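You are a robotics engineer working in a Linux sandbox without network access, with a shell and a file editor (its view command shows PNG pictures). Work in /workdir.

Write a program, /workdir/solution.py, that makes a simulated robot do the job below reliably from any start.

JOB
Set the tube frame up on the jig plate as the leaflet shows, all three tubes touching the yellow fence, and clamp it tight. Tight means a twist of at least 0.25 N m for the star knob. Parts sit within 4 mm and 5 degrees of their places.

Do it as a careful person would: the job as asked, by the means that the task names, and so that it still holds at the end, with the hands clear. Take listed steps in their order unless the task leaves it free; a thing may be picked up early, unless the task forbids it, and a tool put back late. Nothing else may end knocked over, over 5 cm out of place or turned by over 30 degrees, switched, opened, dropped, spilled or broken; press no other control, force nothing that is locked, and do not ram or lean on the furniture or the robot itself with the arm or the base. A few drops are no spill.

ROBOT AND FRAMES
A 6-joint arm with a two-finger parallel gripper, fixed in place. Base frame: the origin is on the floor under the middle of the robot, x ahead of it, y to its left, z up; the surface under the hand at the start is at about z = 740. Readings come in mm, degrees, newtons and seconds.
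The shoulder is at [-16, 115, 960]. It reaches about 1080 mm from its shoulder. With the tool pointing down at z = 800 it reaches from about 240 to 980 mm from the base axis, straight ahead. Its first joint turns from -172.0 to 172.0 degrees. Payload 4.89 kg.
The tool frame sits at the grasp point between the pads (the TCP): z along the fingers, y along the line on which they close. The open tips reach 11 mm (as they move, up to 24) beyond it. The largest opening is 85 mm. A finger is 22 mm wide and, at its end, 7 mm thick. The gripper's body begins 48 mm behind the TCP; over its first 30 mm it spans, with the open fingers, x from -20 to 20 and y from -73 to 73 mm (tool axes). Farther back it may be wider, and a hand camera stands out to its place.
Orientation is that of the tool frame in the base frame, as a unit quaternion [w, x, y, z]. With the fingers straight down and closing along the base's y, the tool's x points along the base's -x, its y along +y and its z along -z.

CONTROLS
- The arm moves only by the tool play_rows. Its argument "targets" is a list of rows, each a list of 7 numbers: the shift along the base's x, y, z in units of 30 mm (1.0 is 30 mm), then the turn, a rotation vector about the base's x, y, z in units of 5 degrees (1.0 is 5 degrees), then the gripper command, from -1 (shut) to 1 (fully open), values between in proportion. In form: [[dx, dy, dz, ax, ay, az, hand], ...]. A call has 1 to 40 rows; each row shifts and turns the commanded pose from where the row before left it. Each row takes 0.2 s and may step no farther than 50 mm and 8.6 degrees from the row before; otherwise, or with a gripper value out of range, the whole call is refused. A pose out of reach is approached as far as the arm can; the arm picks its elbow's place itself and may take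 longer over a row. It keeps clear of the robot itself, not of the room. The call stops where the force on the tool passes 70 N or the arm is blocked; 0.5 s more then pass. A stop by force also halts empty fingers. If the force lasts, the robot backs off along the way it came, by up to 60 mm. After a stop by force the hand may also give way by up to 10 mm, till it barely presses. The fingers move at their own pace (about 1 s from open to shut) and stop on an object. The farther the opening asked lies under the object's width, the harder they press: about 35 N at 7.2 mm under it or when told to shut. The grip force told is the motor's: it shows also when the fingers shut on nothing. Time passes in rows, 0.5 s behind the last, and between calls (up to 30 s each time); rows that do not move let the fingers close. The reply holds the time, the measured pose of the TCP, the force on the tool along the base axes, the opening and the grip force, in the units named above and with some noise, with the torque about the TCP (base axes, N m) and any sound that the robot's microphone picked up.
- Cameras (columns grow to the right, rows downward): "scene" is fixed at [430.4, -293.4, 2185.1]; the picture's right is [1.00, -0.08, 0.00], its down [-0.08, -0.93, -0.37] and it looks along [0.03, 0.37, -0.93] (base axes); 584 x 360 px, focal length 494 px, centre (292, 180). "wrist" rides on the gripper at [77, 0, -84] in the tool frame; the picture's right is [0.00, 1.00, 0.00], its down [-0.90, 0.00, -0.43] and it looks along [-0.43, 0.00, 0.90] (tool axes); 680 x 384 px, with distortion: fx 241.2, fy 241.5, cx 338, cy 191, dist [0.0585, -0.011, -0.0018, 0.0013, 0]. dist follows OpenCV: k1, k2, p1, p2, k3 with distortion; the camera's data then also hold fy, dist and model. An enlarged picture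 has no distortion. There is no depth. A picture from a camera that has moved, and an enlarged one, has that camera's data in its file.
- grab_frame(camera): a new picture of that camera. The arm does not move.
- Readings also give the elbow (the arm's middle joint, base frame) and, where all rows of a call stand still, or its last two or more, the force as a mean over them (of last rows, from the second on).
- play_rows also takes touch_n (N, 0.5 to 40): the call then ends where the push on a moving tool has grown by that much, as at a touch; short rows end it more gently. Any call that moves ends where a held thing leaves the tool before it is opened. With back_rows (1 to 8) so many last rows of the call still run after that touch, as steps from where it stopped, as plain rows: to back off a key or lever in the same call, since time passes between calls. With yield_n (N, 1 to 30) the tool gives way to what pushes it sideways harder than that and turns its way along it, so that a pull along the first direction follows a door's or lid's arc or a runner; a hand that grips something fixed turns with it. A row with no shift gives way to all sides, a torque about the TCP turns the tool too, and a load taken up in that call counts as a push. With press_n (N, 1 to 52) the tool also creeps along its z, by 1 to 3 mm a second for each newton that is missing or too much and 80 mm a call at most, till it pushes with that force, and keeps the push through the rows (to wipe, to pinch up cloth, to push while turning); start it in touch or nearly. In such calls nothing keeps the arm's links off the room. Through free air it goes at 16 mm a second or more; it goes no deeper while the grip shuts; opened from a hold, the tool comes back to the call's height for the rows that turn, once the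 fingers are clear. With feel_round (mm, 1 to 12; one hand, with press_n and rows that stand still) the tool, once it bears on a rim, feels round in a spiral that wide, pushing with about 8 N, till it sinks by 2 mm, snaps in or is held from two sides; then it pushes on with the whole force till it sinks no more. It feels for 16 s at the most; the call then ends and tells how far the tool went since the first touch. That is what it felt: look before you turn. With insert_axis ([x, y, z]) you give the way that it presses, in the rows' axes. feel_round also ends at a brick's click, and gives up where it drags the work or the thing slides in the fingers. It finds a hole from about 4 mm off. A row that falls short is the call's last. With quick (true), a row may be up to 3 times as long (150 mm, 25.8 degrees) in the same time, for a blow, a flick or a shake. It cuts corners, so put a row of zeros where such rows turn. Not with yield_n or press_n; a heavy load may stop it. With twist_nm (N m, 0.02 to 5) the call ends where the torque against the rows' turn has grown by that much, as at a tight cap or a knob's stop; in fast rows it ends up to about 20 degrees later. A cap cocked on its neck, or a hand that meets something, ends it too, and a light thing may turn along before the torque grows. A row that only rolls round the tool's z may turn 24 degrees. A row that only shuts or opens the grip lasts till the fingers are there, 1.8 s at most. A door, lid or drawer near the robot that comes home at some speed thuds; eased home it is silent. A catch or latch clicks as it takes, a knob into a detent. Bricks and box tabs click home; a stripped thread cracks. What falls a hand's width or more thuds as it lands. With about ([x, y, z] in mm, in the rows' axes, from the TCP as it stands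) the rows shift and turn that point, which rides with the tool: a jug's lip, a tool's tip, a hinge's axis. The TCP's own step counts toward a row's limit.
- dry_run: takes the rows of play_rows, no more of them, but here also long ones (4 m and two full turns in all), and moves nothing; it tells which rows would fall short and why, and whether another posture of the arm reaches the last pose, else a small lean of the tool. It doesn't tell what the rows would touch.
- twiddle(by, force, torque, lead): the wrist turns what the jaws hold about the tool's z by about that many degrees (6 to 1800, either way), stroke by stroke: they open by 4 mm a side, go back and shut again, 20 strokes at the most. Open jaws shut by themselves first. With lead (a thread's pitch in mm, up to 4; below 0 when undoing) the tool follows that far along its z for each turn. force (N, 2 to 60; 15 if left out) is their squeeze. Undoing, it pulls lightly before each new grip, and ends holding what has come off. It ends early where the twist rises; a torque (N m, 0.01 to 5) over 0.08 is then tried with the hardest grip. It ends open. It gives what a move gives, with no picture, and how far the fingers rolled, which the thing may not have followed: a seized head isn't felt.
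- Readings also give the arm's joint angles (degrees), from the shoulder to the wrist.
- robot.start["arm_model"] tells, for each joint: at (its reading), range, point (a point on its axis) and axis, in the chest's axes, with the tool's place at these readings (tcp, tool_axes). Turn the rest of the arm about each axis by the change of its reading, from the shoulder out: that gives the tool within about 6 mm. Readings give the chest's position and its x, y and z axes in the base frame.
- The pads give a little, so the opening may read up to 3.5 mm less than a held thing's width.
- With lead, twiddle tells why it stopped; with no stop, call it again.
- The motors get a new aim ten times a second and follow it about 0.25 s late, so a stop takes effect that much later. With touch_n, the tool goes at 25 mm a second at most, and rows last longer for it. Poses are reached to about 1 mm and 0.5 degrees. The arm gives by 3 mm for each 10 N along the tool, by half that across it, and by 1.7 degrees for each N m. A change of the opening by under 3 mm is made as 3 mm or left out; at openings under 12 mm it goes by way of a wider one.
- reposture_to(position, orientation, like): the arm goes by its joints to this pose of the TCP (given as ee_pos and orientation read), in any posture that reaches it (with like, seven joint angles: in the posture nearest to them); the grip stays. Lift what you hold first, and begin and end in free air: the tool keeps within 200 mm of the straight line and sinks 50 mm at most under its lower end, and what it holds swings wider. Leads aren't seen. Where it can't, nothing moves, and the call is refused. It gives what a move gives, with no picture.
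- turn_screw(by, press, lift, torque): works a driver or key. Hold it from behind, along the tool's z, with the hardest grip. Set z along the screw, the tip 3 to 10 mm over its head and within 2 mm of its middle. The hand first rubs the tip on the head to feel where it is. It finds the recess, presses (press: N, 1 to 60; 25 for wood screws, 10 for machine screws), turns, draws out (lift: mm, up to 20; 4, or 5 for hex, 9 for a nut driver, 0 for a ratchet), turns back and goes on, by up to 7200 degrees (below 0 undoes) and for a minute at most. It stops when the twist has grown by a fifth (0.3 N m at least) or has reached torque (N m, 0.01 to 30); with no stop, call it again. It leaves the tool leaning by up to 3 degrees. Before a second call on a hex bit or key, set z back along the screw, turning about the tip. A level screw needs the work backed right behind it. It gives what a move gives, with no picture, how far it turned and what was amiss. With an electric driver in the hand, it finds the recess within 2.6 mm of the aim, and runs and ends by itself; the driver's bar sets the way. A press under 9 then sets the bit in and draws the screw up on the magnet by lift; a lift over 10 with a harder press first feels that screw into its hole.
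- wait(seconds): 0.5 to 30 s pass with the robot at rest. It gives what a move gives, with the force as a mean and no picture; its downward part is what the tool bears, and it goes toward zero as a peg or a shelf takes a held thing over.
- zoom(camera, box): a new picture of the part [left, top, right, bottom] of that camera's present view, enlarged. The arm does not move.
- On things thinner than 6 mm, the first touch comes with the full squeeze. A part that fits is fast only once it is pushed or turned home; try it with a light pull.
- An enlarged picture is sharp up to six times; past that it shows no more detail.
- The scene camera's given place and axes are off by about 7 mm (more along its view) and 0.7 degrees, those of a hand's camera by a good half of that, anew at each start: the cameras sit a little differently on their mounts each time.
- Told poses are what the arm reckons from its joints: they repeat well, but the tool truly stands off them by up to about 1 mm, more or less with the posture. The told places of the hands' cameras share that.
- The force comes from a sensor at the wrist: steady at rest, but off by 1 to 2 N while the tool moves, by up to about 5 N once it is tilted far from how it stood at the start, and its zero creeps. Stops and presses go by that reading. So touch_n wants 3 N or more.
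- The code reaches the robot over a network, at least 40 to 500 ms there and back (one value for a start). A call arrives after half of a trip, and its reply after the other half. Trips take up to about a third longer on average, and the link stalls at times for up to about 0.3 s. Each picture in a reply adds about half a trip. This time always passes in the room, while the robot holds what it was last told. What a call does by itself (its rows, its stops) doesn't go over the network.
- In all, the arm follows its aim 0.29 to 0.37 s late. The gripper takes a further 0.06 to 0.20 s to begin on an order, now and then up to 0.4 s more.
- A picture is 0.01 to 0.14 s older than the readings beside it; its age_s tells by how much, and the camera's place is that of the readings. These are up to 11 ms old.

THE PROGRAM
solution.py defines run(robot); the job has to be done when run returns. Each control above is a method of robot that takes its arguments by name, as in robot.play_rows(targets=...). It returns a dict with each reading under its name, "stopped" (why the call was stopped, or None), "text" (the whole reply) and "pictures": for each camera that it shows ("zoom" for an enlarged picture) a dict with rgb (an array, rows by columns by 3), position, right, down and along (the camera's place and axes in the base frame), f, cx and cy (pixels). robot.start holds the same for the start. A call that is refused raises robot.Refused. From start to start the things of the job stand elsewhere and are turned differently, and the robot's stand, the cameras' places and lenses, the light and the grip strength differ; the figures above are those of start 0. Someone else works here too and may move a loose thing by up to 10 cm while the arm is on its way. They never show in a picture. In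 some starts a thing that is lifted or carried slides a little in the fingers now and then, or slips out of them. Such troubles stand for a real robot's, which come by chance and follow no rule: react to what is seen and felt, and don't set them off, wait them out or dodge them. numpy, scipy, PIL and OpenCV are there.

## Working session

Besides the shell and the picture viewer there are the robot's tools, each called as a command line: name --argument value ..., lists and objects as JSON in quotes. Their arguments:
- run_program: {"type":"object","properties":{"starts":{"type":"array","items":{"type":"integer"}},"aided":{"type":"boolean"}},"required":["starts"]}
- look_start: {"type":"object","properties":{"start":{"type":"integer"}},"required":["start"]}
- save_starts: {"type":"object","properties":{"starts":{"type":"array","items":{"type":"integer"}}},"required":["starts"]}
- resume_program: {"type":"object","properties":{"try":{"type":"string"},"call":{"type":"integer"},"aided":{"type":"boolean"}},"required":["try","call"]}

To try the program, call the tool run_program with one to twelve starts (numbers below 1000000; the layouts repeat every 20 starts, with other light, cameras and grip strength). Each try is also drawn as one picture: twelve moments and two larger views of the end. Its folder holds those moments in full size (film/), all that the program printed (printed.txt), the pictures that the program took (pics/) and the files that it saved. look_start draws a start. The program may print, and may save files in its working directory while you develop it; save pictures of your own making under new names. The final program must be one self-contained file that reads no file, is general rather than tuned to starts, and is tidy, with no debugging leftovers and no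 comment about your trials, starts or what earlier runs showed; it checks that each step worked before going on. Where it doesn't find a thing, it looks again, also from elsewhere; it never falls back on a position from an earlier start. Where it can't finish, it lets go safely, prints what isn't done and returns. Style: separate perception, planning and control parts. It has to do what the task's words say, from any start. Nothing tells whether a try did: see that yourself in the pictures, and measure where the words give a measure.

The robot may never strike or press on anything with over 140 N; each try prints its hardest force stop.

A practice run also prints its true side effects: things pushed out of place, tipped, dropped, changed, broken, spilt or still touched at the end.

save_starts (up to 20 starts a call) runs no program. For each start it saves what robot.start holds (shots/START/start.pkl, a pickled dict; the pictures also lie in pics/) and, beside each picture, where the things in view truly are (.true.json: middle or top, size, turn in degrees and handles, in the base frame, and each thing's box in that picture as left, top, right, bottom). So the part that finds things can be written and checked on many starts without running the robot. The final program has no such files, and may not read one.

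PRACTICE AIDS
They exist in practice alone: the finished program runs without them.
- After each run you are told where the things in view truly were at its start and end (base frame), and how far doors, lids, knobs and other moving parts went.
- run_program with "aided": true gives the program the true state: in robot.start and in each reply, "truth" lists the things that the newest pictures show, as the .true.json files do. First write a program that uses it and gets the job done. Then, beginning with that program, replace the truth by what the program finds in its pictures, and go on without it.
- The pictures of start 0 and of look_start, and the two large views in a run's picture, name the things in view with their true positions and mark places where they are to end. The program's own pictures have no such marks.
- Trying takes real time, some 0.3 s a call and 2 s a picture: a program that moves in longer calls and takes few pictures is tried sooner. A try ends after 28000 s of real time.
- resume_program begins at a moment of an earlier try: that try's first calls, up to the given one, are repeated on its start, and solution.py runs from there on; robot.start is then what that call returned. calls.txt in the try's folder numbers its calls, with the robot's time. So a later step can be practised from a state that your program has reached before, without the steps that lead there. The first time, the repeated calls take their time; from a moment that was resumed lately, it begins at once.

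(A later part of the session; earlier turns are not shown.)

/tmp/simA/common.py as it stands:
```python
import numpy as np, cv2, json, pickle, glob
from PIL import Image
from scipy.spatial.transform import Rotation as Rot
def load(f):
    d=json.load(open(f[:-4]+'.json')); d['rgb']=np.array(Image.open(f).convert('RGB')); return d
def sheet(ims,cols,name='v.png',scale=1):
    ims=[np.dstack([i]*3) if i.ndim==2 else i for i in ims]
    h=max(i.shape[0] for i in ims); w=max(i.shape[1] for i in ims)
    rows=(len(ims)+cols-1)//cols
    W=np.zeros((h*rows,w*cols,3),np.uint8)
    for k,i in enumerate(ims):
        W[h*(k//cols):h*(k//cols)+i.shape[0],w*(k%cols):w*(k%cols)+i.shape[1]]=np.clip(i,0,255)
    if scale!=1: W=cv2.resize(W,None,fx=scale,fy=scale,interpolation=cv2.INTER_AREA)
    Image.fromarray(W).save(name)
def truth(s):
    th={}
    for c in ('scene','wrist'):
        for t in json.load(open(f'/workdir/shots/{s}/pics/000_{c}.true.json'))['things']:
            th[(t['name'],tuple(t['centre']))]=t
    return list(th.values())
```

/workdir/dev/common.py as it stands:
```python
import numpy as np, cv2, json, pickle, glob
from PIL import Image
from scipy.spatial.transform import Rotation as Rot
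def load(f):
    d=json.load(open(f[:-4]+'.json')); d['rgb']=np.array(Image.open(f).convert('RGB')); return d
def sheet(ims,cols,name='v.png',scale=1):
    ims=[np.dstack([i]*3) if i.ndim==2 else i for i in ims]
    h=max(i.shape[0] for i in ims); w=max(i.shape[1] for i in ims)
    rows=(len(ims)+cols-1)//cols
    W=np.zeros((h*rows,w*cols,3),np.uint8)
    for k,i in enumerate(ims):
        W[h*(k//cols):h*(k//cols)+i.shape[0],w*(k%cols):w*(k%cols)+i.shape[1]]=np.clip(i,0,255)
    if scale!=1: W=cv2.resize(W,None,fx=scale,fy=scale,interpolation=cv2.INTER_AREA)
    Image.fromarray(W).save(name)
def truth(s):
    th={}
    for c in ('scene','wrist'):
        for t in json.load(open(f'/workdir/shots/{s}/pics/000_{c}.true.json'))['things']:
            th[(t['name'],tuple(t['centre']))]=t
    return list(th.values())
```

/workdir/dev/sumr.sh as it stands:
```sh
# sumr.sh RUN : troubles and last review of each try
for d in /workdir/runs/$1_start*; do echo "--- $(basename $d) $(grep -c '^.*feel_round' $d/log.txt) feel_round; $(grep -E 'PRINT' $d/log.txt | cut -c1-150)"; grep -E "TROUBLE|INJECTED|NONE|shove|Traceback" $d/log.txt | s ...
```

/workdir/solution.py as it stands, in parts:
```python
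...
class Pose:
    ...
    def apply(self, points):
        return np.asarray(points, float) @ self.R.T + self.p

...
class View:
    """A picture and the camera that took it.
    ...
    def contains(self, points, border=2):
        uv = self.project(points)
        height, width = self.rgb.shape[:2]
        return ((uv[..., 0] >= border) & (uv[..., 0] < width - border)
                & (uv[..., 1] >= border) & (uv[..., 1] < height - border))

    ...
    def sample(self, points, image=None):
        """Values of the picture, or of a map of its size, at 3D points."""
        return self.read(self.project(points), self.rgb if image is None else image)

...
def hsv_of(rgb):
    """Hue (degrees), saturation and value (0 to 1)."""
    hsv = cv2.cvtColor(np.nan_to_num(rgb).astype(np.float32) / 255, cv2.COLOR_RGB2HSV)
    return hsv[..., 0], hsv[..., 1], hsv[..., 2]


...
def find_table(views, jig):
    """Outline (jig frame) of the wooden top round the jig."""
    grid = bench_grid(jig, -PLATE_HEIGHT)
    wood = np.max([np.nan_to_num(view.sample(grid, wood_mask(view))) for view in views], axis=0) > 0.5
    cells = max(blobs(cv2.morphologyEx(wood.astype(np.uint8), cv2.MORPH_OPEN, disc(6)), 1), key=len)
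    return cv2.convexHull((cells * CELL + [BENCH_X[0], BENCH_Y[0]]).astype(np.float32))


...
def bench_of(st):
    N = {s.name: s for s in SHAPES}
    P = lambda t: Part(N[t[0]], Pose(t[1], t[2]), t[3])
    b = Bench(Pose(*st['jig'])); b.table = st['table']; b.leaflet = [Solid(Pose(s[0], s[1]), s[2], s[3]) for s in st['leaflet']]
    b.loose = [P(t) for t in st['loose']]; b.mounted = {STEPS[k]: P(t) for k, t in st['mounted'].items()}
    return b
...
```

run_program --starts '[64,65,66,67,68,69,70,71,72,73,74,75]'

```text
start 64: the program ran to its end; ended at 996 s after 362 calls; force stops 0; side effects: none; picture: runs/023_start64/film.png
truly, at the start (base frame, mm): stop pin middle [457.0, 257.0, 759.0], turned -179.0 degrees; stop pin middle [946.0, 184.0, 759.0], turned -42.0 degrees; stop pin middle [744.0, 422.0, 759.0], turned 162.0 degrees; stop pin middle [936.0, 23.0, 759.0], turned -32.0 degrees; long square tube middle [424.0, 622.0, 755.0], turned 47.0 degrees; long square tube middle [465.0, 570.0, 755.0], turned -128.0 degrees; short square tube middle [312.0, 667.0, 755.0], turned -86.0 degrees; clamp bar middle [821.0, 139.0, 747.0], turned -35.0 degrees; star knob middle [910.0, 305.0, 755.0], turned 20.0 degrees
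truly, at the end (base frame, mm): stop pin middle [495.0, 290.0, 769.0], turned 146.0 degrees; stop pin middle [565.0, 219.0, 769.0], turned -31.0 degrees; stop pin middle [707.0, 361.0, 769.0], turned 160.0 degrees; stop pin middle [637.0, 432.0, 769.0], turned -2.0 degrees; long square tube middle [644.0, 385.0, 779.0], turned -45.0 degrees; long square tube middle [541.0, 282.0, 779.0], turned 135.0 degrees; short square tube middle [533.0, 395.0, 779.0], turned -135.0 degrees; clamp bar middle [619.0, 308.0, 801.0], turned -45.0 degrees; star knob middle [619.0, 308.0, 823.0], turned -19.0 degrees
The frame is set up and clamped.

start 65: the program ran to its end; ended at 1233 s after 417 calls; force stops 0; side effects: none; picture: runs/023_start65/film.png
truly, at the start (base frame, mm): stop pin middle [784.0, 177.0, 752.0], turned -134.0 degrees; stop pin middle [632.0, 200.0, 759.0], turned 76.0 degrees; stop pin middle [880.0, 426.0, 759.0], turned 143.0 degrees; stop pin middle [904.0, 71.0, 759.0], turned 81.0 degrees; long square tube middle [549.0, 613.0, 755.0], turned -137.0 degrees; long square tube middle [378.0, 602.0, 755.0], turned 59.0 degrees; short square tube middle [492.0, 753.0, 755.0], turned -28.0 degrees; clamp bar middle [878.0, 284.0, 747.0], turned -51.0 degrees; star knob middle [818.0, 100.0, 755.0], turned -134.0 degrees
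truly, at the end (base frame, mm): stop pin middle [672.0, 538.0, 769.0], turned 15.0 degrees; stop pin middle [601.0, 325.0, 769.0], turned 87.0 degrees; stop pin middle [742.0, 467.0, 769.0], turned 152.0 degrees; stop pin middle [530.0, 396.0, 769.0], turned 110.0 degrees; long square tube middle [679.0, 492.0, 779.0], turned 135.0 degrees; long square tube middle [576.0, 388.0, 779.0], turned -45.0 degrees; short square tube middle [568.0, 501.0, 779.0], turned 45.0 degrees; clamp bar middle [653.0, 414.0, 801.0], turned -45.0 degrees; star knob middle [654.0, 414.0, 823.0], turned -131.0 degrees
The frame is set up and clamped.

start 66: the program ran to its end; ended at 3210 s after 623 calls; force stops 0; side effects: none; picture: runs/023_start66/film.png
truly, at the start (base frame, mm): stop pin middle [718.0, 130.0, 759.0], turned -69.0 degrees; stop pin middle [764.0, 512.0, 759.0], turned 70.0 degrees; stop pin middle [846.0, 383.0, 759.0], turned 180.0 degrees; stop pin middle [910.0, 409.0, 759.0], turned -108.0 degrees; long square tube middle [608.0, 598.0, 755.0], turned -170.0 degrees; long square tube middle [408.0, 677.0, 755.0], turned -43.0 degrees; short square tube middle [310.0, 543.0, 755.0], turned 112.0 degrees; clamp bar middle [859.0, 145.0, 747.0], turned -141.0 degrees; star knob middle [922.0, 295.0, 755.0], turned 149.0 degrees
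truly, at the end (base frame, mm): stop pin middle [566.0, 289.0, 769.0], turned -34.0 degrees; stop pin middle [707.0, 432.0, 769.0], turned 77.0 degrees; stop pin middle [637.0, 502.0, 769.0], turned -172.0 degrees; stop pin middle [495.0, 361.0, 769.0], turned -93.0 degrees; long square tube middle [644.0, 456.0, 779.0], turned 135.0 degrees; long square tube middle [408.0, 677.0, 755.0], turned -43.0 degrees; short square tube middle [310.0, 543.0, 755.0], turned 112.0 degrees; clamp bar middle [859.0, 145.0, 747.0], turned -141.0 degrees; star knob middle [922.0, 295.0, 755.0], turned 149.0 degrees
Not done: a long tube is not in its place; a short tube is not in its place; a clamp bar is not in its place; a star knob is not in its place; the star knob is not tight.

start 67: the program ran to its end; ended at 830 s after 315 calls; force stops 0; side effects: none; picture: runs/023_start67/film.png
truly, at the start (base frame, mm): stop pin middle [715.0, 488.0, 759.0], turned 31.0 degrees; stop pin middle [747.0, 354.0, 752.0], turned -134.0 degrees; stop pin middle [689.0, 294.0, 759.0], turned 68.0 degrees; stop pin middle [811.0, 405.0, 759.0], turned 71.0 degrees; long square tube middle [357.0, 644.0, 755.0], turned 50.0 degrees; long square tube middle [213.0, 723.0, 755.0], turned -78.0 degrees; short square tube middle [304.0, 853.0, 755.0], turned 38.0 degrees; clamp bar middle [738.0, 582.0, 747.0], turned 33.0 degrees; star knob middle [878.0, 247.0, 755.0], turned -115.0 degrees
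truly, at the end (base frame, mm): stop pin middle [637.0, 573.0, 769.0], turned 89.0 degrees; stop pin middle [424.0, 502.0, 769.0], turned -65.0 degrees; stop pin middle [495.0, 431.0, 769.0], turned 86.0 degrees; stop pin middle [566.0, 643.0, 769.0], turned 96.0 degrees; long square tube middle [573.0, 597.0, 779.0], turned -45.0 degrees; long square tube middle [470.0, 494.0, 779.0], turned 135.0 degrees; short square tube middle [462.0, 606.0, 779.0], turned 45.0 degrees; clamp bar middle [547.0, 520.0, 801.0], turned 135.0 degrees; star knob middle [548.0, 520.0, 823.0], turned -131.0 degrees
The frame is set up and clamped.

start 68: the program ran to its end; ended at 805 s after 311 calls; force stops 0; side effects: none; picture: runs/023_start68/film.png
truly, at the start (base frame, mm): stop pin middle [684.0, 150.0, 759.0], turned 121.0 degrees; stop pin middle [591.0, 215.0, 759.0], turned 19.0 degrees; stop pin middle [406.0, 213.0, 759.0], turned -35.0 degrees; stop pin middle [699.0, 324.0, 753.0], turned 28.0 degrees; long square tube middle [448.0, 578.0, 755.0], turned 28.0 degrees; long square tube middle [322.0, 576.0, 755.0], turned 41.0 degrees; short square tube middle [303.0, 737.0, 755.0], turned 141.0 degrees; clamp bar middle [834.0, 154.0, 747.0], turned 56.0 degrees; star knob middle [710.0, 44.0, 755.0], turned -28.0 degrees
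truly, at the end (base frame, mm): stop pin middle [389.0, 325.0, 769.0], turned 154.0 degrees; stop pin middle [601.0, 396.0, 769.0], turned 86.0 degrees; stop pin middle [459.0, 254.0, 769.0], turned -34.0 degrees; stop pin middle [530.0, 467.0, 769.0], turned -11.0 degrees; long square tube middle [538.0, 421.0, 779.0], turned -45.0 degrees; long square tube middle [435.0, 318.0, 779.0], turned -45.0 degrees; short square tube middle [426.0, 429.0, 779.0], turned 45.0 degrees; clamp bar middle [513.0, 343.0, 801.0], turned 135.0 degrees; star knob middle [513.0, 343.0, 823.0], turned -10.0 degrees
The frame is set up and clamped.

start 69: the program ran to its end; ended at 993 s after 333 calls; force stops 0; side effects: none; picture: runs/023_start69/film.png
truly, at the start (base frame, mm): stop pin middle [553.0, 580.0, 759.0], turned -110.0 degrees; stop pin middle [409.0, 297.0, 759.0], turned 126.0 degrees; stop pin middle [466.0, 232.0, 759.0], turned -7.0 degrees; stop pin middle [511.0, 309.0, 759.0], turned -164.0 degrees; long square tube middle [401.0, 632.0, 755.0], turned 50.0 degrees; long square tube middle [224.0, 569.0, 755.0], turned 56.0 degrees; short square tube middle [246.0, 772.0, 755.0], turned 105.0 degrees; clamp bar middle [673.0, 184.0, 747.0], turned 164.0 degrees; star knob middle [808.0, 389.0, 755.0], turned -88.0 degrees
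truly, at the end (base frame, mm): stop pin middle [495.0, 573.0, 769.0], turned -109.0 degrees; stop pin middle [566.0, 502.0, 769.0], turned 20.0 degrees; stop pin middle [424.0, 361.0, 769.0], turned 11.0 degrees; stop pin middle [353.0, 431.0, 769.0], turned -141.0 degrees; long square tube middle [503.0, 527.0, 779.0], turned -45.0 degrees; long square tube middle [400.0, 424.0, 779.0], turned -45.0 degrees; short square tube middle [392.0, 536.0, 779.0], turned 45.0 degrees; clamp bar middle [478.0, 449.0, 801.0], turned 135.0 degrees; star knob middle [477.0, 449.0, 823.0], turned -130.0 degrees
The frame is set up and clamped.

start 70: the program ran to its end; ended at 823 s after 299 calls; force stops 0; side effects: none; picture: runs/023_start70/film.png
truly, at the start (base frame, mm): stop pin middle [623.0, 335.0, 759.0], turned -171.0 degrees; stop pin middle [784.0, 329.0, 759.0], turned -55.0 degrees; stop pin middle [829.0, 101.0, 759.0], turned -25.0 degrees; stop pin middle [695.0, 507.0, 759.0], turned -6.0 degrees; long square tube middle [346.0, 535.0, 755.0], turned 45.0 degrees; long square tube middle [396.0, 664.0, 755.0], turned -133.0 degrees; short square tube middle [245.0, 791.0, 755.0], turned 9.0 degrees; clamp bar middle [748.0, 195.0, 747.0], turned 111.0 degrees; star knob middle [570.0, 192.0, 755.0], turned -72.0 degrees
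truly, at the end (base frame, mm): stop pin middle [495.0, 360.0, 769.0], turned -101.0 degrees; stop pin middle [566.0, 573.0, 769.0], turned -26.0 degrees; stop pin middle [424.0, 431.0, 769.0], turned -4.0 degrees; stop pin middle [636.0, 502.0, 769.0], turned -25.0 degrees; long square tube middle [470.0, 424.0, 779.0], turned -45.0 degrees; long square tube middle [573.0, 527.0, 779.0], turned 135.0 degrees; short square tube middle [462.0, 536.0, 779.0], turned 45.0 degrees; clamp bar middle [548.0, 449.0, 801.0], turned 135.0 degrees; star knob middle [548.0, 449.0, 823.0], turned -71.0 degrees
The frame is set up and clamped.

start 71: the program ran to its end; ended at 901 s after 311 calls; force stops 0; side effects: none; picture: runs/023_start71/film.png
truly, at the start (base frame, mm): stop pin middle [568.0, 60.0, 759.0], turned -114.0 degrees; stop pin middle [495.0, 168.0, 759.0], turned 16.0 degrees; stop pin middle [543.0, 239.0, 759.0], turned 94.0 degrees; stop pin middle [769.0, 438.0, 759.0], turned -92.0 degrees; long square tube middle [276.0, 499.0, 755.0], turned 20.0 degrees; long square tube middle [222.0, 757.0, 755.0], turned 44.0 degrees; short square tube middle [241.0, 626.0, 755.0], turned 52.0 degrees; clamp bar middle [815.0, 233.0, 747.0], turned 67.0 degrees; star knob middle [651.0, 47.0, 755.0], turned -124.0 degrees
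truly, at the end (base frame, mm): stop pin middle [353.0, 361.0, 769.0], turned -16.0 degrees; stop pin middle [424.0, 290.0, 769.0], turned 23.0 degrees; stop pin middle [566.0, 432.0, 769.0], turned 161.0 degrees; stop pin middle [495.0, 503.0, 769.0], turned -40.0 degrees; long square tube middle [400.0, 353.0, 779.0], turned -45.0 degrees; long square tube middle [503.0, 456.0, 779.0], turned -45.0 degrees; short square tube middle [392.0, 466.0, 779.0], turned 45.0 degrees; clamp bar middle [477.0, 379.0, 801.0], turned 135.0 degrees; star knob middle [477.0, 378.0, 823.0], turned 82.0 degrees; leaflet middle [608.0, 655.0, 873.0], turned -45.0 degrees
The frame is set up and clamped.

start 72: the program ran to its end; ended at 858 s after 299 calls; force stops 0; side effects: none; picture: runs/023_start72/film.png
truly, at the start (base frame, mm): stop pin middle [653.0, 167.0, 759.0], turned -144.0 degrees; stop pin middle [630.0, 65.0, 752.0], turned 117.0 degrees; stop pin middle [770.0, 406.0, 759.0], turned 66.0 degrees; stop pin middle [791.0, 272.0, 759.0], turned -70.0 degrees; long square tube middle [507.0, 496.0, 755.0], turned 65.0 degrees; long square tube middle [401.0, 515.0, 755.0], turned 43.0 degrees; short square tube middle [435.0, 705.0, 755.0], turned 160.0 degrees; clamp bar middle [867.0, 300.0, 747.0], turned -156.0 degrees; star knob middle [921.0, 56.0, 755.0], turned 147.0 degrees
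truly, at the end (base frame, mm): stop pin middle [565.0, 219.0, 769.0], turned -127.0 degrees; stop pin middle [495.0, 290.0, 769.0], turned 27.0 degrees; stop pin middle [707.0, 361.0, 769.0], turned 56.0 degrees; stop pin middle [637.0, 431.0, 769.0], turned 11.0 degrees; long square tube middle [644.0, 385.0, 779.0], turned -45.0 degrees; long square tube middle [541.0, 282.0, 779.0], turned -45.0 degrees; short square tube middle [533.0, 395.0, 779.0], turned -135.0 degrees; clamp bar middle [618.0, 307.0, 801.0], turned -45.0 degrees; star knob middle [619.0, 308.0, 823.0], turned 155.0 degrees
The frame is set up and clamped.

start 73: the program ran to its end; ended at 1026 s after 375 calls; force stops 0; side effects: none; picture: runs/023_start73/film.png
truly, at the start (base frame, mm): stop pin middle [668.0, 88.0, 759.0], turned 176.0 degrees; stop pin middle [440.0, 220.0, 759.0], turned 59.0 degrees; stop pin middle [798.0, 366.0, 759.0], turned 4.0 degrees; stop pin middle [674.0, 17.0, 759.0], turned -130.0 degrees; long square tube middle [650.0, 444.0, 755.0], turned -63.0 degrees; long square tube middle [258.0, 617.0, 755.0], turned -163.0 degrees; short square tube middle [337.0, 485.0, 755.0], turned 104.0 degrees; clamp bar middle [752.0, 108.0, 747.0], turned -150.0 degrees; star knob middle [511.0, 155.0, 755.0], turned -56.0 degrees
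truly, at the end (base frame, mm): stop pin middle [389.0, 325.0, 769.0], turned -31.0 degrees; stop pin middle [460.0, 254.0, 769.0], turned 68.0 degrees; stop pin middle [601.0, 397.0, 769.0], turned 21.0 degrees; stop pin middle [530.0, 467.0, 769.0], turned -29.0 degrees; long square tube middle [538.0, 421.0, 779.0], turned -45.0 degrees; long square tube middle [435.0, 318.0, 779.0], turned 135.0 degrees; short square tube middle [426.0, 429.0, 779.0], turned 45.0 degrees; clamp bar middle [512.0, 343.0, 801.0], turned -45.0 degrees; star knob middle [513.0, 343.0, 823.0], turned -12.0 degrees
The frame is set up and clamped.

start 74: the program ran to its end; ended at 739 s after 277 calls; force stops 0; side effects: none; picture: runs/023_start74/film.png
truly, at the start (base frame, mm): stop pin middle [982.0, 375.0, 759.0], turned 112.0 degrees; stop pin middle [819.0, 232.0, 759.0], turned 12.0 degrees; stop pin middle [801.0, 512.0, 759.0], turned 172.0 degrees; stop pin middle [546.0, 314.0, 759.0], turned -151.0 degrees; long square tube middle [504.0, 660.0, 755.0], turned -120.0 degrees; long square tube middle [400.0, 661.0, 755.0], turned 47.0 degrees; short square tube middle [396.0, 786.0, 755.0], turned -12.0 degrees; clamp bar middle [853.0, 125.0, 747.0], turned -34.0 degrees; star knob middle [702.0, 337.0, 755.0], turned 76.0 degrees
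truly, at the end (base frame, mm): stop pin middle [637.0, 573.0, 769.0], turned 134.0 degrees; stop pin middle [495.0, 431.0, 769.0], turned 34.0 degrees; stop pin middle [707.0, 502.0, 769.0], turned 176.0 degrees; stop pin middle [565.0, 360.0, 769.0], turned -169.0 degrees; long square tube middle [644.0, 527.0, 779.0], turned 135.0 degrees; long square tube middle [541.0, 424.0, 779.0], turned -45.0 degrees; short square tube middle [532.0, 535.0, 779.0], turned 45.0 degrees; clamp bar middle [619.0, 449.0, 801.0], turned -45.0 degrees; star knob middle [619.0, 449.0, 823.0], turned 108.0 degrees
The frame is set up and clamped.

start 75: the program ran to its end; ended at 909 s after 339 calls; force stops 0; side effects: none; picture: runs/023_start75/film.png
truly, at the start (base frame, mm): stop pin middle [490.0, 197.0, 759.0], turned -77.0 degrees; stop pin middle [671.0, 171.0, 759.0], turned 156.0 degrees; stop pin middle [431.0, 267.0, 759.0], turned 171.0 degrees; stop pin middle [729.0, 204.0, 759.0], turned 84.0 degrees; long square tube middle [314.0, 820.0, 755.0], turned 74.0 degrees; long square tube middle [347.0, 560.0, 755.0], turned 43.0 degrees; short square tube middle [223.0, 662.0, 755.0], turned -138.0 degrees; clamp bar middle [900.0, 351.0, 747.0], turned 126.0 degrees; star knob middle [785.0, 91.0, 755.0], turned -33.0 degrees
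truly, at the end (base frame, mm): stop pin middle [388.0, 396.0, 769.0], turned -56.0 degrees; stop pin middle [530.0, 538.0, 769.0], turned -160.0 degrees; stop pin middle [459.0, 325.0, 769.0], turned -179.0 degrees; stop pin middle [601.0, 467.0, 769.0], turned 108.0 degrees; long square tube middle [538.0, 491.0, 779.0], turned -45.0 degrees; long square tube middle [435.0, 388.0, 779.0], turned -45.0 degrees; short square tube middle [427.0, 500.0, 779.0], turned -135.0 degrees; clamp bar middle [512.0, 414.0, 801.0], turned 135.0 degrees; star knob middle [513.0, 414.0, 823.0], turned -18.0 degrees; leaflet middle [625.0, 686.0, 873.0], turned -51.0 degrees
The frame is set up and clamped.
```

```bash
cd /workdir/dev; sh sumr.sh 023
```

```text
--- 023_start64 3 feel_round; [996] PRINT The frame is set up and clamped.
[88] inspect NONE for stop pin [-78.6, -150.5, 2.0]
[168] TROUBLE in row 11: slip stop pin width 0.0 [-95.5, -131.2, 54.6]
[369] TROUBLE in row 11: slip long tube width 0.0 [-152.8, 73.0, 62.9]
[485] TROUBLE in row 3: slip long tube width 0.0 [-172.0, 61.8, 89.2]
--- 023_start65 3 feel_round; [1232] PRINT The frame is set up and clamped.
[309] TROUBLE in row 7: slip stop pin width 0.0 [347.6, -19.9, 55.7]
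[690] TROUBLE the clamp bar stops 5 mm over its place. | clamp bar width 24.9 [-0.1, -0.9, 58.4]
[831] TROUBLE the clamp bar stops 6 mm over its place. | clamp bar width 24.9 [0.1, -1.7, 58.7]
--- 023_start66 3 feel_round; [3210] PRINT Not done: a long tube is not in its place; a short tube is not in its place; a clamp bar is not in its place; a star knob is not in its p
[744] TROUBLE no long tube is to be seen. | - width 0.0 [-42.2, 42.8, 67.3]
[2015] TROUBLE no long tube is to be seen. | - width 85.1 [111.9, -38.8, 192.7]
[3176] TROUBLE no long tube is to be seen. | - width 85.1 [117.8, -40.0, 191.5]
--- 023_start67 3 feel_round; [830] PRINT The frame is set up and clamped.
[290] TROUBLE the long tube is not where it should be. | - width 46.4 [-222.8, -46.9, 41.8]
--- 023_start68 2 feel_round; [805] PRINT The frame is set up and clamped.
[111] TROUBLE the stop pin is not where it should be. | - width 41.6 [145.8, -35.8, 56.8]
--- 023_start69 1 feel_round; [993] PRINT The frame is set up and clamped.
[83] inspect NONE for stop pin [59.7, -155.2, 2.0]
--- 023_start70 4 feel_round; [823] PRINT The frame is set up and clamped.
[523] TROUBLE in row 4: slip clamp bar width 0.0 [321.1, -39.2, 38.5]
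--- 023_start71 2 feel_round; [901] PRINT The frame is set up and clamped.
[228] TROUBLE the stop pin is not where it should be. | - width 40.6 [288.7, -161.3, 56.6]
--- 023_start72 3 feel_round; [858] PRINT The frame is set up and clamped.
--- 023_start73 4 feel_round; [1026] PRINT The frame is set up and clamped.
[144] TROUBLE in row 4: slip stop pin width 0.0 [289.9, -69.9, 52.0]
[221] TROUBLE in row 18: slip stop pin width 0.0 [291.6, -35.6, 54.4]
[610] TROUBLE in row 9: slip short tube width 0.0 [-144.0, -6.0, 85.3]
--- 023_start74 2 feel_round; [739] PRINT The frame is set up and clamped.
--- 023_start75 5 feel_round; [909] PRINT The frame is set up and clamped.
[362] TROUBLE the long tube stops 8 mm over its place. | long tube width 29.9 [-33.1, 70.1, 33.3]
[418] TROUBLE the long tube stops 6 mm over its place. | long tube width 29.9 [-32.2, 69.9, 27.9]
```

```bash
cd /workdir/runs; grep -vE "sight|confirm|hover|lower|feel_round|== call" 023_start66/log.txt | cut -c1-200 | head -30; echo; sed -n '/^\[66[0-9]\] inspect\|^\[65[0-9]\] inspect/,/^\[97/p' 023_start65/log.txt | grep -vE "== call|confirm|review|push" | cut -c1-170 | head -60
```

```text
[26] jig [618.  378.3 763.8] -44.98
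[85] tumbled 35 [] missing ['long tube', 'short tube']
[128] tumbled 41 [] missing ['long tube', 'short tube']
[128] tumbled 41 [] missing ['long tube', 'short tube']
[128] tumbled 41 [] missing ['long tube', 'short tube']
[128] survey [('lo', 0.96), ('st', 0.74), ('st', 0.98), ('st', 0.97), ('st', 0.91), ('cl', 0.81), ('st', 0.78)] missing ['long tube', 'short tube']
[174] tumbled 47 [] missing ['long tube', 'short tube']
[174] inspect stop pin [8.8, 197.2, 2.0] yaw 53.9 tilt 0.0 s0.96
[208] took width 25.0 N 23.6 held [-0.1 -0.  14.2] lean 0 open 41.0
[220] left stop pin [25.6, 99.9, 12.1] yaw 60.0 tilt 0.2 s1.00
[228] review 66 1:[0.1,-0.2,0.1]0.0/0.98
[244] tumbled 72 [] missing ['long tube', 'short tube']
[332] tumbled 90 [] missing ['long tube', 'short tube']
[378] tumbled 96 [] missing ['long tube', 'short tube']
[378] tumbled 96 [] missing ['long tube', 'short tube']
[378] tumbled 96 [] missing ['long tube', 'short tube']
[378] survey [('lo', 0.97), ('st', 0.86), ('st', 0.95), ('st', 0.97), ('st', 0.94), ('cl', 0.93)] missing ['long tube', 'short tube']
[425] tumbled 102 [] missing ['long tube', 'short tube']
[425] inspect stop pin [245.3, -105.3, 2.0] yaw 55.3 tilt 0.0 s0.97
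[460] took width 25.0 N 23.2 held [ 0.5  0.  14.7] lean 0 open 41.0
[486] left stop pin [25.7, -100.5, 12.1] yaw 90.7 tilt 0.6 s1.00
[507] tumbled 127 [] missing ['long tube', 'short tube']
[507] inspect stop pin [157.0, 164.1, 2.0] yaw 37.6 tilt 0.0 s0.96
[542] took width 25.0 N 24.1 held [-0.6 -0.  13.9] lean 0 open 41.0
[567] left stop pin [-74.2, 99.4, 12.2] yaw 45.6 tilt 0.6 s1.00
[579] tumbled 151 [] missing ['long tube', 'short tube']
[579] inspect stop pin [184.9, 227.8, 2.0] yaw 45.0 tilt 0.0 s0.97
[611] took width 24.3 N 23.9 held [ 0.6  0.  16.2] lean 12 open 41.0
[647] left stop pin [-75.0, -100.3, 11.8] yaw 60.1 tilt 0.7 s1.00
[662] tumbled 177 [] missing ['long tube', 'short tube']

[663] inspect clamp bar [250.3, 66.6, -17.0] yaw 84.1 tilt 0.0 s0.77
[677] sight [0.1 0.3 3.1] [ 0.  -1.9 -0.2] 0.68
[680] took width 24.9 N 41.7 held [-0.3 -0.  19.4] lean 0 open 36.0
[685] sight [ 0.1  0.3 -1.5] [0.  1.5 0.2] 0.74
[687] hover [-0.6  0.  -0.5] [0.1 0.2 0. ]
[690] sight [-0.3  0.1 -1.6] [ 0.   0.7 -0. ] 0.99
[690] lower 5.1
[690] TROUBLE the clamp bar stops 5 mm over its place. | clamp bar width 24.9 [-0.1, -0.9, 58.4] yaw -89.9 tilt 178.7
[705] left clamp bar [-221.2, -69.9, -9.7] yaw 90.0 tilt 0.1 s1.00
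[803] inspect clamp bar [-221.6, -69.9, -17.0] yaw 90.1 tilt 0.0 s0.91
[818] sight [-0.5  0.2  4. ] [ 0.  -1.9 -0.1] 0.59
[821] took width 24.9 N 41.9 held [ 0.1  0.  18.9] lean 0 open 41.0
[826] sight [-0.3  0.2 -2.9] [0.  2.2 0.1] 0.91
[828] hover [-0.4 -0.6 -0.4] [ 0.1 -0.   0.1]
[831] sight [-0.3 -0.  -0.7] [-0.   0.1 -0.1] 0.98
[831] lower 5.8
[831] TROUBLE the clamp bar stops 6 mm over its place. | clamp bar width 24.9 [0.1, -1.7, 58.7] yaw -89.8 tilt 177.8
[845] left clamp bar [-219.5, -69.9, -11.7] yaw 90.1 tilt 0.1 s1.00
[943] inspect clamp bar [-220.0, -69.1, -17.0] yaw 90.3 tilt 0.0 s0.91
[958] sight [0.2 0.3 2.4] [0.  0.3 0.1] 0.62
[961] took width 24.9 N 41.5 held [ 0.2  0.  19. ] lean 0 open 41.0
[966] sight [-0.2  0.3 -1.4] [ 0.   0.6 -0. ] 0.75
[968] hover [-0.5  0.2 -0. ] [-0.1  0.1 -0.1]
[971] lower 1.4
```

```bash
cd /workdir/runs; awk -F'[][]' '$2>325 && $2<490' 023_start75/log.txt | grep -vE "== call|review|push" | cut -c1-170 | head -60; ls 023_start66/pics | sed -n 1,45p | tr '\n' ' '; cat /workdir/dev/show2.py
```

```text
[336] inspect long tube [-427.2, 146.9, -9.0] yaw 118.5 tilt 0.0 s0.97
[342] confirm [-0.1  0.2 -0. ] -0.0 0.98
[347] confirm [-0. -0. -0.] -0.0 0.99
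[349] sight [0.4 0.1 4.6] [0.  2.8 0.7] 0.66
[350] took width 29.9 N 37.8 held [ 0.2  0.  11.5] lean 0 open 46.0
[357] sight [-0.1  0.1 -0.5] [ 0.  -2.5 -0.5] 0.96
[359] hover [0.4 0.1 0.1] [ 0.1 -0.  -0. ]
[362] sight [-0.1  0.1 -0.3] [ 0.  -0.8  0. ] 0.95
[362] lower 7.7
[362] TROUBLE the long tube stops 8 mm over its place. | long tube width 29.9 [-33.1, 70.1, 33.3] yaw 179.4 tilt 177.8
[374] left long tube [-219.9, 21.2, -1.7] yaw 89.9 tilt 0.2 s1.00
[394] inspect long tube [-220.3, 20.4, -9.0] yaw 89.4 tilt 0.0 s0.95
[401] confirm [-0.1  0.2 -0. ] 0.0 0.99
[406] confirm [-0.1  0.  -0. ] -0.0 0.99
[408] sight [-0.1  0.1  4.7] [0.  2.7 0.6] 0.6
[409] took width 29.9 N 37.8 held [ 0.6  0.  10.9] lean 0 open 46.0
[414] sight [ 0.   0.  -4.4] [-0.  -2.6 -0.4] 0.97
[416] hover [ 0.3 -0.4  0. ] [ 0.  -0.   0.1]
[418] sight [ 0.5  0.1 -0. ] [ 0.  -1.6 -0.1] 0.95
[418] lower 6.5
[418] TROUBLE the long tube stops 6 mm over its place. | long tube width 29.9 [-32.2, 69.9, 27.9] yaw 179.6 tilt 177.7
[432] left long tube [-220.3, 20.9, -1.2] yaw 90.2 tilt 0.1 s1.00
[448] inspect long tube [-220.9, 20.8, -9.0] yaw 89.7 tilt 0.0 s0.98
[455] confirm [-0.1  0.  -0. ] 0.0 0.98
[459] confirm [-0.1 -0.  -0. ] -0.0 0.98
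[461] sight [0.2 0.1 2.8] [0.  1.3 0.3] 0.73
[463] took width 29.9 N 37.7 held [ 0.6  0.  11.2] lean 0 open 46.0
[468] sight [ 0.  -0.  -2.3] [-0.  -1.3 -0.3] 0.96
[470] hover [ 0.5  0.5 -0.2] [ 0.2 -0.2 -0.2]
[473] sight [ 0.  -0.  -0.4] [-0.  -0.6 -0.1] 0.96
[473] lower 3.3
[476] left long tube [-33.6, 71.2, 18.3] yaw -0.2 tilt 1.2 s1.00
[476] confirm [ 0.7  1.2 -0. ] -0.5 0.99
000_scene.json 000_scene.png 000_wrist.json 000_wrist.png 003_zoom.json 003_zoom.png 006_zoom.json 006_zoom.png 008_zoom.json 008_zoom.png 011_zoom.json 011_zoom.png 013_zoom.json 013_zoom.png 016_zoom.json 016_zoom.png 018_zoom.json 018_zoom.png 021_zoom.json 021_zoom.png 023_zoom.json 023_zoom.png 026_zoom.json 026_zoom.png 028_zoom.json 028_zoom.png 031_zoom.json 031_zoom.png 033_zoom.json 033_zoom.png 036_zoom.json 036_zoom.png 039_zoom.json 039_zoom.png 041_zoom.json 041_zoom.png 044_zoom.json 044_zoom.png 047_zoom.json 047_zoom.png 049_zoom.json 049_zoom.png 052_zoom.json 052_zoom.png 055_zoom.json from common import *
import sys
# show2.py cols scale run:t0:t1[:step] ...   pictures by robot time
ims=[]
for a in sys.argv[3:]:
    r,t0,t1,*st=a.split(':'); d=f'/workdir/runs/{r}'; fs=sorted(glob.glob(d+'/pics/*zoom.png'))
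    ts=[float(l.split()[1]) for l in open(d+'/calls.txt') if 'zoom' in l][-len(fs):]
    for f,t in [(f,t) for f,t in zip(fs,ts) if float(t0)<=t<=float(t1)][::int(st[0]) if st else 1]:
        im=load(f)['rgb'].copy(); cv2.putText(im,f'{r[-7:]} {t:.0f}s {f[-12:-9]}',(5,30),0,.9,(255,255,0),2); ims.append(im)
sheet(ims,int(sys.argv[1]),'/workdir/v.png',float(sys.argv[2]))
```

```bash
cd /workdir/dev; python3 show2.py 3 0.65 023_start66:27:50; cp ../v.png ../v1.png; python3 show2.py 3 0.65 023_start75:346:363 023_start75:407:419 023_start65:676:691
```

```text
(no output)
```

View /workdir/v1.png

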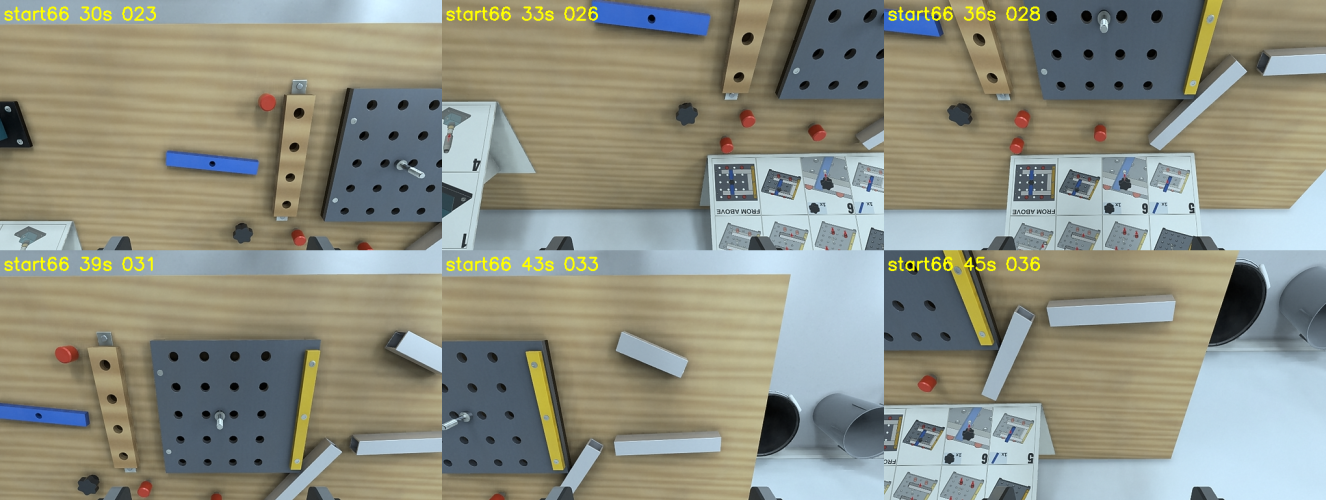

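View /workdir/v.png

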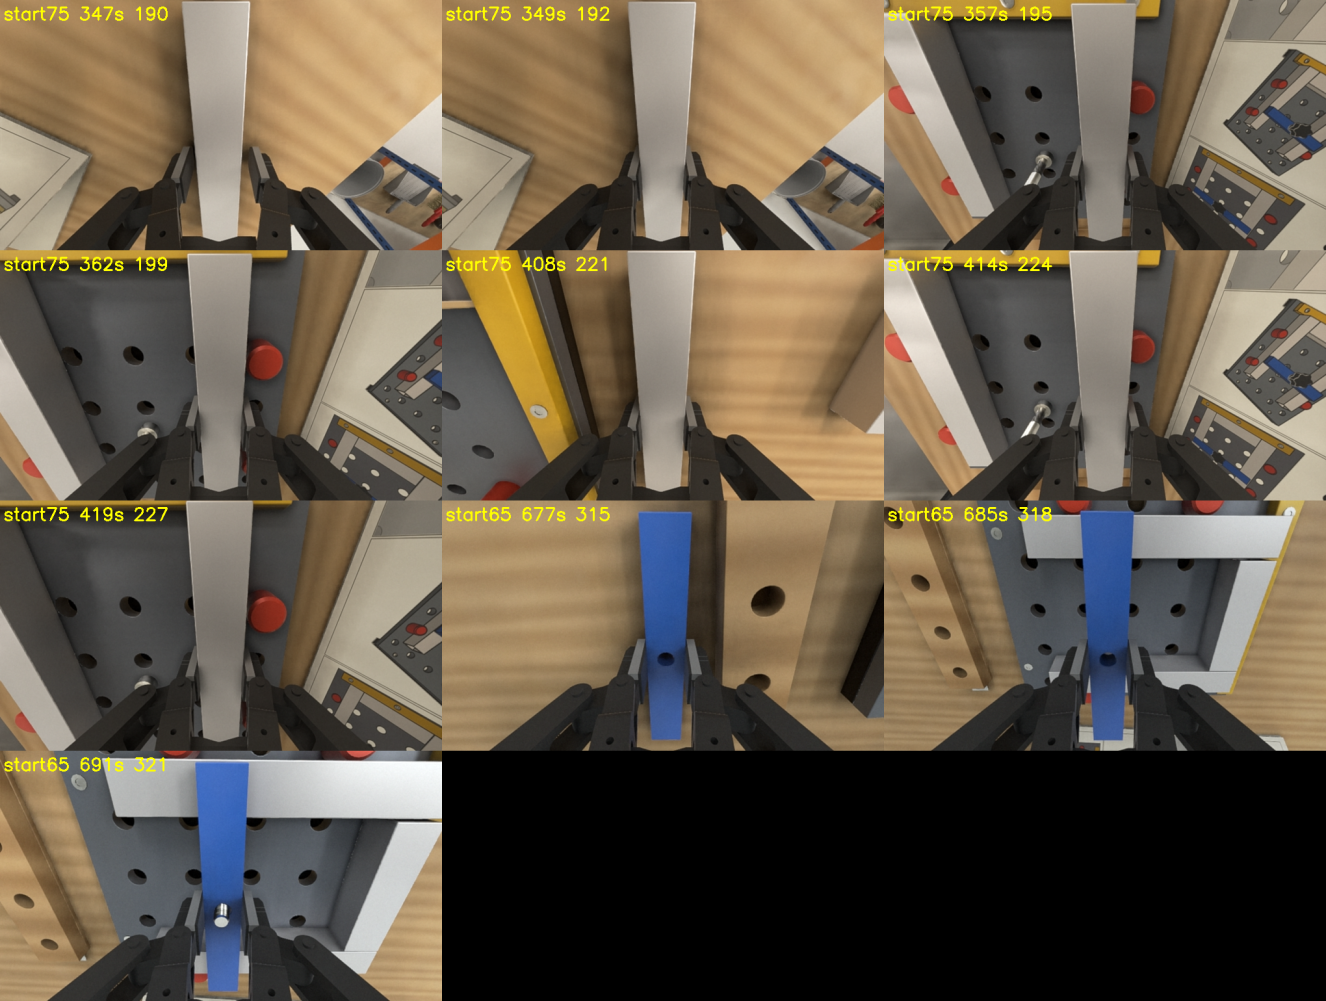

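```bash
cd /workdir/dev; export OMP_NUM_THREADS=1 OPENBLAS_NUM_THREADS=1; cat common.py | head -30; cat > t18.py <<'E'
import sys, pickle, time, glob, json; sys.path.insert(0,'/workdir')
import solution as S
from solution import *
from common import load
print_=S._print
def survey_views(d):
    fs=sorted(glob.glob(d+'/pics/*zoom.png')); calls=[l.split() for l in open(d+'/calls.txt')]
    zooms=[int(c[0]) for c in calls if c[-1]=='zoom']
    sts=sorted(glob.glob(d+'/state_*.pkl')); n0=int(sts[0][-7:-4]); st=pickle.load(open(sts[0],'rb'))
    k=[i for i,z in enumerate(zooms) if z>n0][:6]
    return S.bench_of(st),[View(load(fs[i]),st['mount']) for i in k]
if __name__=='__main__':
  for d in sorted(glob.glob('/workdir/runs/02[0-3]_start*')):
    try: b,views=survey_views(d)
    except Exception as e: print_(d,e); continue
    pts=b.jig.apply([[x,y,-24] for x in range(-500,550,25) for y in range(-200,170,25) if abs(x-20)>220])
    hsv=[np.array(hsv_of(v.sample(pts[v.contains(pts)][None]))).reshape(3,-1) for v in views]
    h,s,v=np.hstack(hsv)
    t=find_table(views,b.jig)[:,0]
    print_(d[-11:],'hue',np.percentile(h,[15,50,85]).round().astype(int).tolist(),'sat',np.percentile(s,[15,50,85]).round(2).astype(float).round(2).tolist(),'v %.2f'%np.median(v),t.min(axis=0),t.max(axis=0))
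E
python3 t18.py
```

```text
import numpy as np, cv2, json, pickle, glob
from PIL import Image
from scipy.spatial.transform import Rotation as Rot
def load(f):
    d=json.load(open(f[:-4]+'.json')); d['rgb']=np.array(Image.open(f).convert('RGB')); return d
def sheet(ims,cols,name='v.png',scale=1):
    ims=[np.dstack([i]*3) if i.ndim==2 else i for i in ims]
    h=max(i.shape[0] for i in ims); w=max(i.shape[1] for i in ims)
    rows=(len(ims)+cols-1)//cols
    W=np.zeros((h*rows,w*cols,3),np.uint8)
    for k,i in enumerate(ims):
        W[h*(k//cols):h*(k//cols)+i.shape[0],w*(k%cols):w*(k%cols)+i.shape[1]]=np.clip(i,0,255)
    if scale!=1: W=cv2.resize(W,None,fx=scale,fy=scale,interpolation=cv2.INTER_AREA)
    Image.fromarray(W).save(name)
def truth(s):
    th={}
    for c in ('scene','wrist'):
        for t in json.load(open(f'/workdir/shots/{s}/pics/000_{c}.true.json'))['things']:
            th[(t['name'],tuple(t['centre']))]=t
    return list(th.values())
/020_start0 hue [34, 34, 35] sat [0.38, 0.41, 0.43] v 0.61 [-544. -214.] [618. 418.]
/020_start1 hue [28, 29, 30] sat [0.46, 0.5, 0.52] v 0.77 [-576. -216.] [618. 418.]
020_start12 hue [36, 38, 41] sat [0.31, 0.34, 0.37] v 0.71 [-546. -214.] [618. 418.]
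020_start14 hue [36, 38, 41] sat [0.3, 0.37, 0.4] v 0.78 [-546. -214.] [618. 418.]
020_start16 hue [30, 31, 33] sat [0.4, 0.44, 0.46] v 0.76 [-544. -214.] [618. 418.]
/020_start2 hue [28, 29, 30] sat [0.39, 0.44, 0.46] v 0.72 [-546. -216.] [618. 418.]
/020_start4 hue [36, 37, 42] sat [0.3, 0.39, 0.41] v 0.66 [-544. -214.] [618. 418.]
/020_start5 hue [30, 32, 34] sat [0.35, 0.4, 0.43] v 0.77 [-546. -214.] [618. 418.]
/020_start8 hue [30, 32, 33] sat [0.35, 0.41, 0.43] v 0.68 [-544. -214.] [618. 418.]
/020_start9 hue [34, 36, 39] sat [0.28, 0.32, 0.35] v 0.84 [-544. -214.] [618. 418.]
021_start40 hue [32, 33, 34] sat [0.4, 0.43, 0.45] v 0.62 [-546. -216.] [618. 418.]
021_start41 hue [35, 38, 40] sat [0.31, 0.37, 0.4] v 0.68 [-546. -214.] [618. 418.]
021_start42 hue [33, 34, 35] sat [0.32, 0.37, 0.39] v 0.65 [-546. -216.] [618. 418.]
021_start43 hue [30, 32, 34] sat [0.38, 0.41, 0.44] v 0.77 [-546. -216.] [618. 418.]
021_start44 hue [33, 34, 35] sat [0.37, 0.42, 0.45] v 0.65 [-544. -214.] [618. 418.]
021_start45 hue [33, 34, 36] sat [0.36, 0.4, 0.42] v 0.74 [-546. -214.] [618. 418.]
021_start46 hue [32, 33, 34] sat [0.38, 0.41, 0.44] v 0.69 [-546. -214.] [618. 418.]
021_start47 hue [32, 34, 37] sat [0.36, 0.39, 0.42] v 0.74 [-546. -214.] [618. 418.]
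021_start48 hue [32, 33, 36] sat [0.37, 0.42, 0.45] v 0.69 [-544. -214.] [618. 418.]
021_start49 hue [33, 35, 36] sat [0.4, 0.43, 0.46] v 0.82 [-546. -214.] [618. 418.]
021_start50 hue [33, 35, 37] sat [0.4, 0.43, 0.46] v 0.79 [-544. -214.] [618. 418.]
021_start51 hue [34, 35, 37] sat [0.38, 0.41, 0.44] v 0.68 [-546. -214.] [618. 418.]
022_start52 hue [30, 32, 34] sat [0.41, 0.45, 0.47] v 0.83 [-548. -214.] [618. 418.]
022_start53 hue [36, 37, 39] sat [0.3, 0.33, 0.35] v 0.70 [-546. -214.] [618. 418.]
022_start54 hue [32, 35, 37] sat [0.27, 0.35, 0.38] v 0.74 [-544. -214.] [618. 418.]
022_start55 hue [32, 33, 34] sat [0.37, 0.39, 0.42] v 0.61 [-544. -214.] [618. 418.]
022_start56 hue [35, 37, 38] sat [0.36, 0.4, 0.42] v 0.82 [-546. -214.] [618. 418.]
022_start57 hue [31, 32, 34] sat [0.39, 0.44, 0.46] v 0.76 [-546. -214.] [618. 418.]
022_start58 hue [29, 30, 31] sat [0.44, 0.47, 0.49] v 0.66 [-544. -216.] [618. 418.]
022_start59 hue [32, 33, 36] sat [0.38, 0.41, 0.44] v 0.71 [-546. -214.] [618. 418.]
022_start60 hue [34, 35, 38] sat [0.32, 0.34, 0.36] v 0.74 [-546. -216.] [618. 418.]
022_start61 hue [33, 34, 37] sat [0.33, 0.38, 0.4] v 0.68 [-544. -214.] [618. 418.]
022_start62 hue [36, 39, 42] sat [0.23, 0.29, 0.32] v 0.70 [-542. -216.] [618. 418.]
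022_start63 hue [28, 30, 32] sat [0.42, 0.46, 0.48] v 0.82 [-546. -216.] [618. 418.]
023_start64 hue [34, 35, 39] sat [0.29, 0.38, 0.4] v 0.72 [-546. -214.] [618. 418.]
023_start65 hue [34, 35, 38] sat [0.35, 0.39, 0.41] v 0.65 [-544. -214.] [618. 418.]
023_start66 hue [43, 45, 51] sat [0.23, 0.26, 0.29] v 0.62 [-134. -212.] [618. 418.]
023_start67 hue [33, 35, 37] sat [0.38, 0.41, 0.43] v 0.67 [-544. -214.] [618. 418.]
023_start68 hue [32, 33, 34] sat [0.38, 0.44, 0.47] v 0.72 [-544. -214.] [618. 418.]
023_start69 hue [35, 37, 39] sat [0.36, 0.39, 0.42] v 0.76 [-544. -214.] [618. 418.]
023_start70 hue [33, 34, 37] sat [0.35, 0.38, 0.41] v 0.73 [-544. -214.] [618. 418.]
023_start71 hue [32, 35, 36] sat [0.33, 0.37, 0.4] v 0.83 [-546. -214.] [618. 418.]
023_start72 hue [28, 31, 32] sat [0.43, 0.47, 0.49] v 0.82 [-548. -214.] [618. 418.]
023_start73 hue [32, 34, 36] sat [0.39, 0.41, 0.44] v 0.83 [-544. -214.] [618. 418.]
023_start74 hue [35, 36, 39] sat [0.35, 0.42, 0.44] v 0.75 [-544. -214.] [618. 418.]
023_start75 hue [32, 33, 34] sat [0.44, 0.47, 0.49] v 0.71 [-546. -216.] [618. 418.]
```

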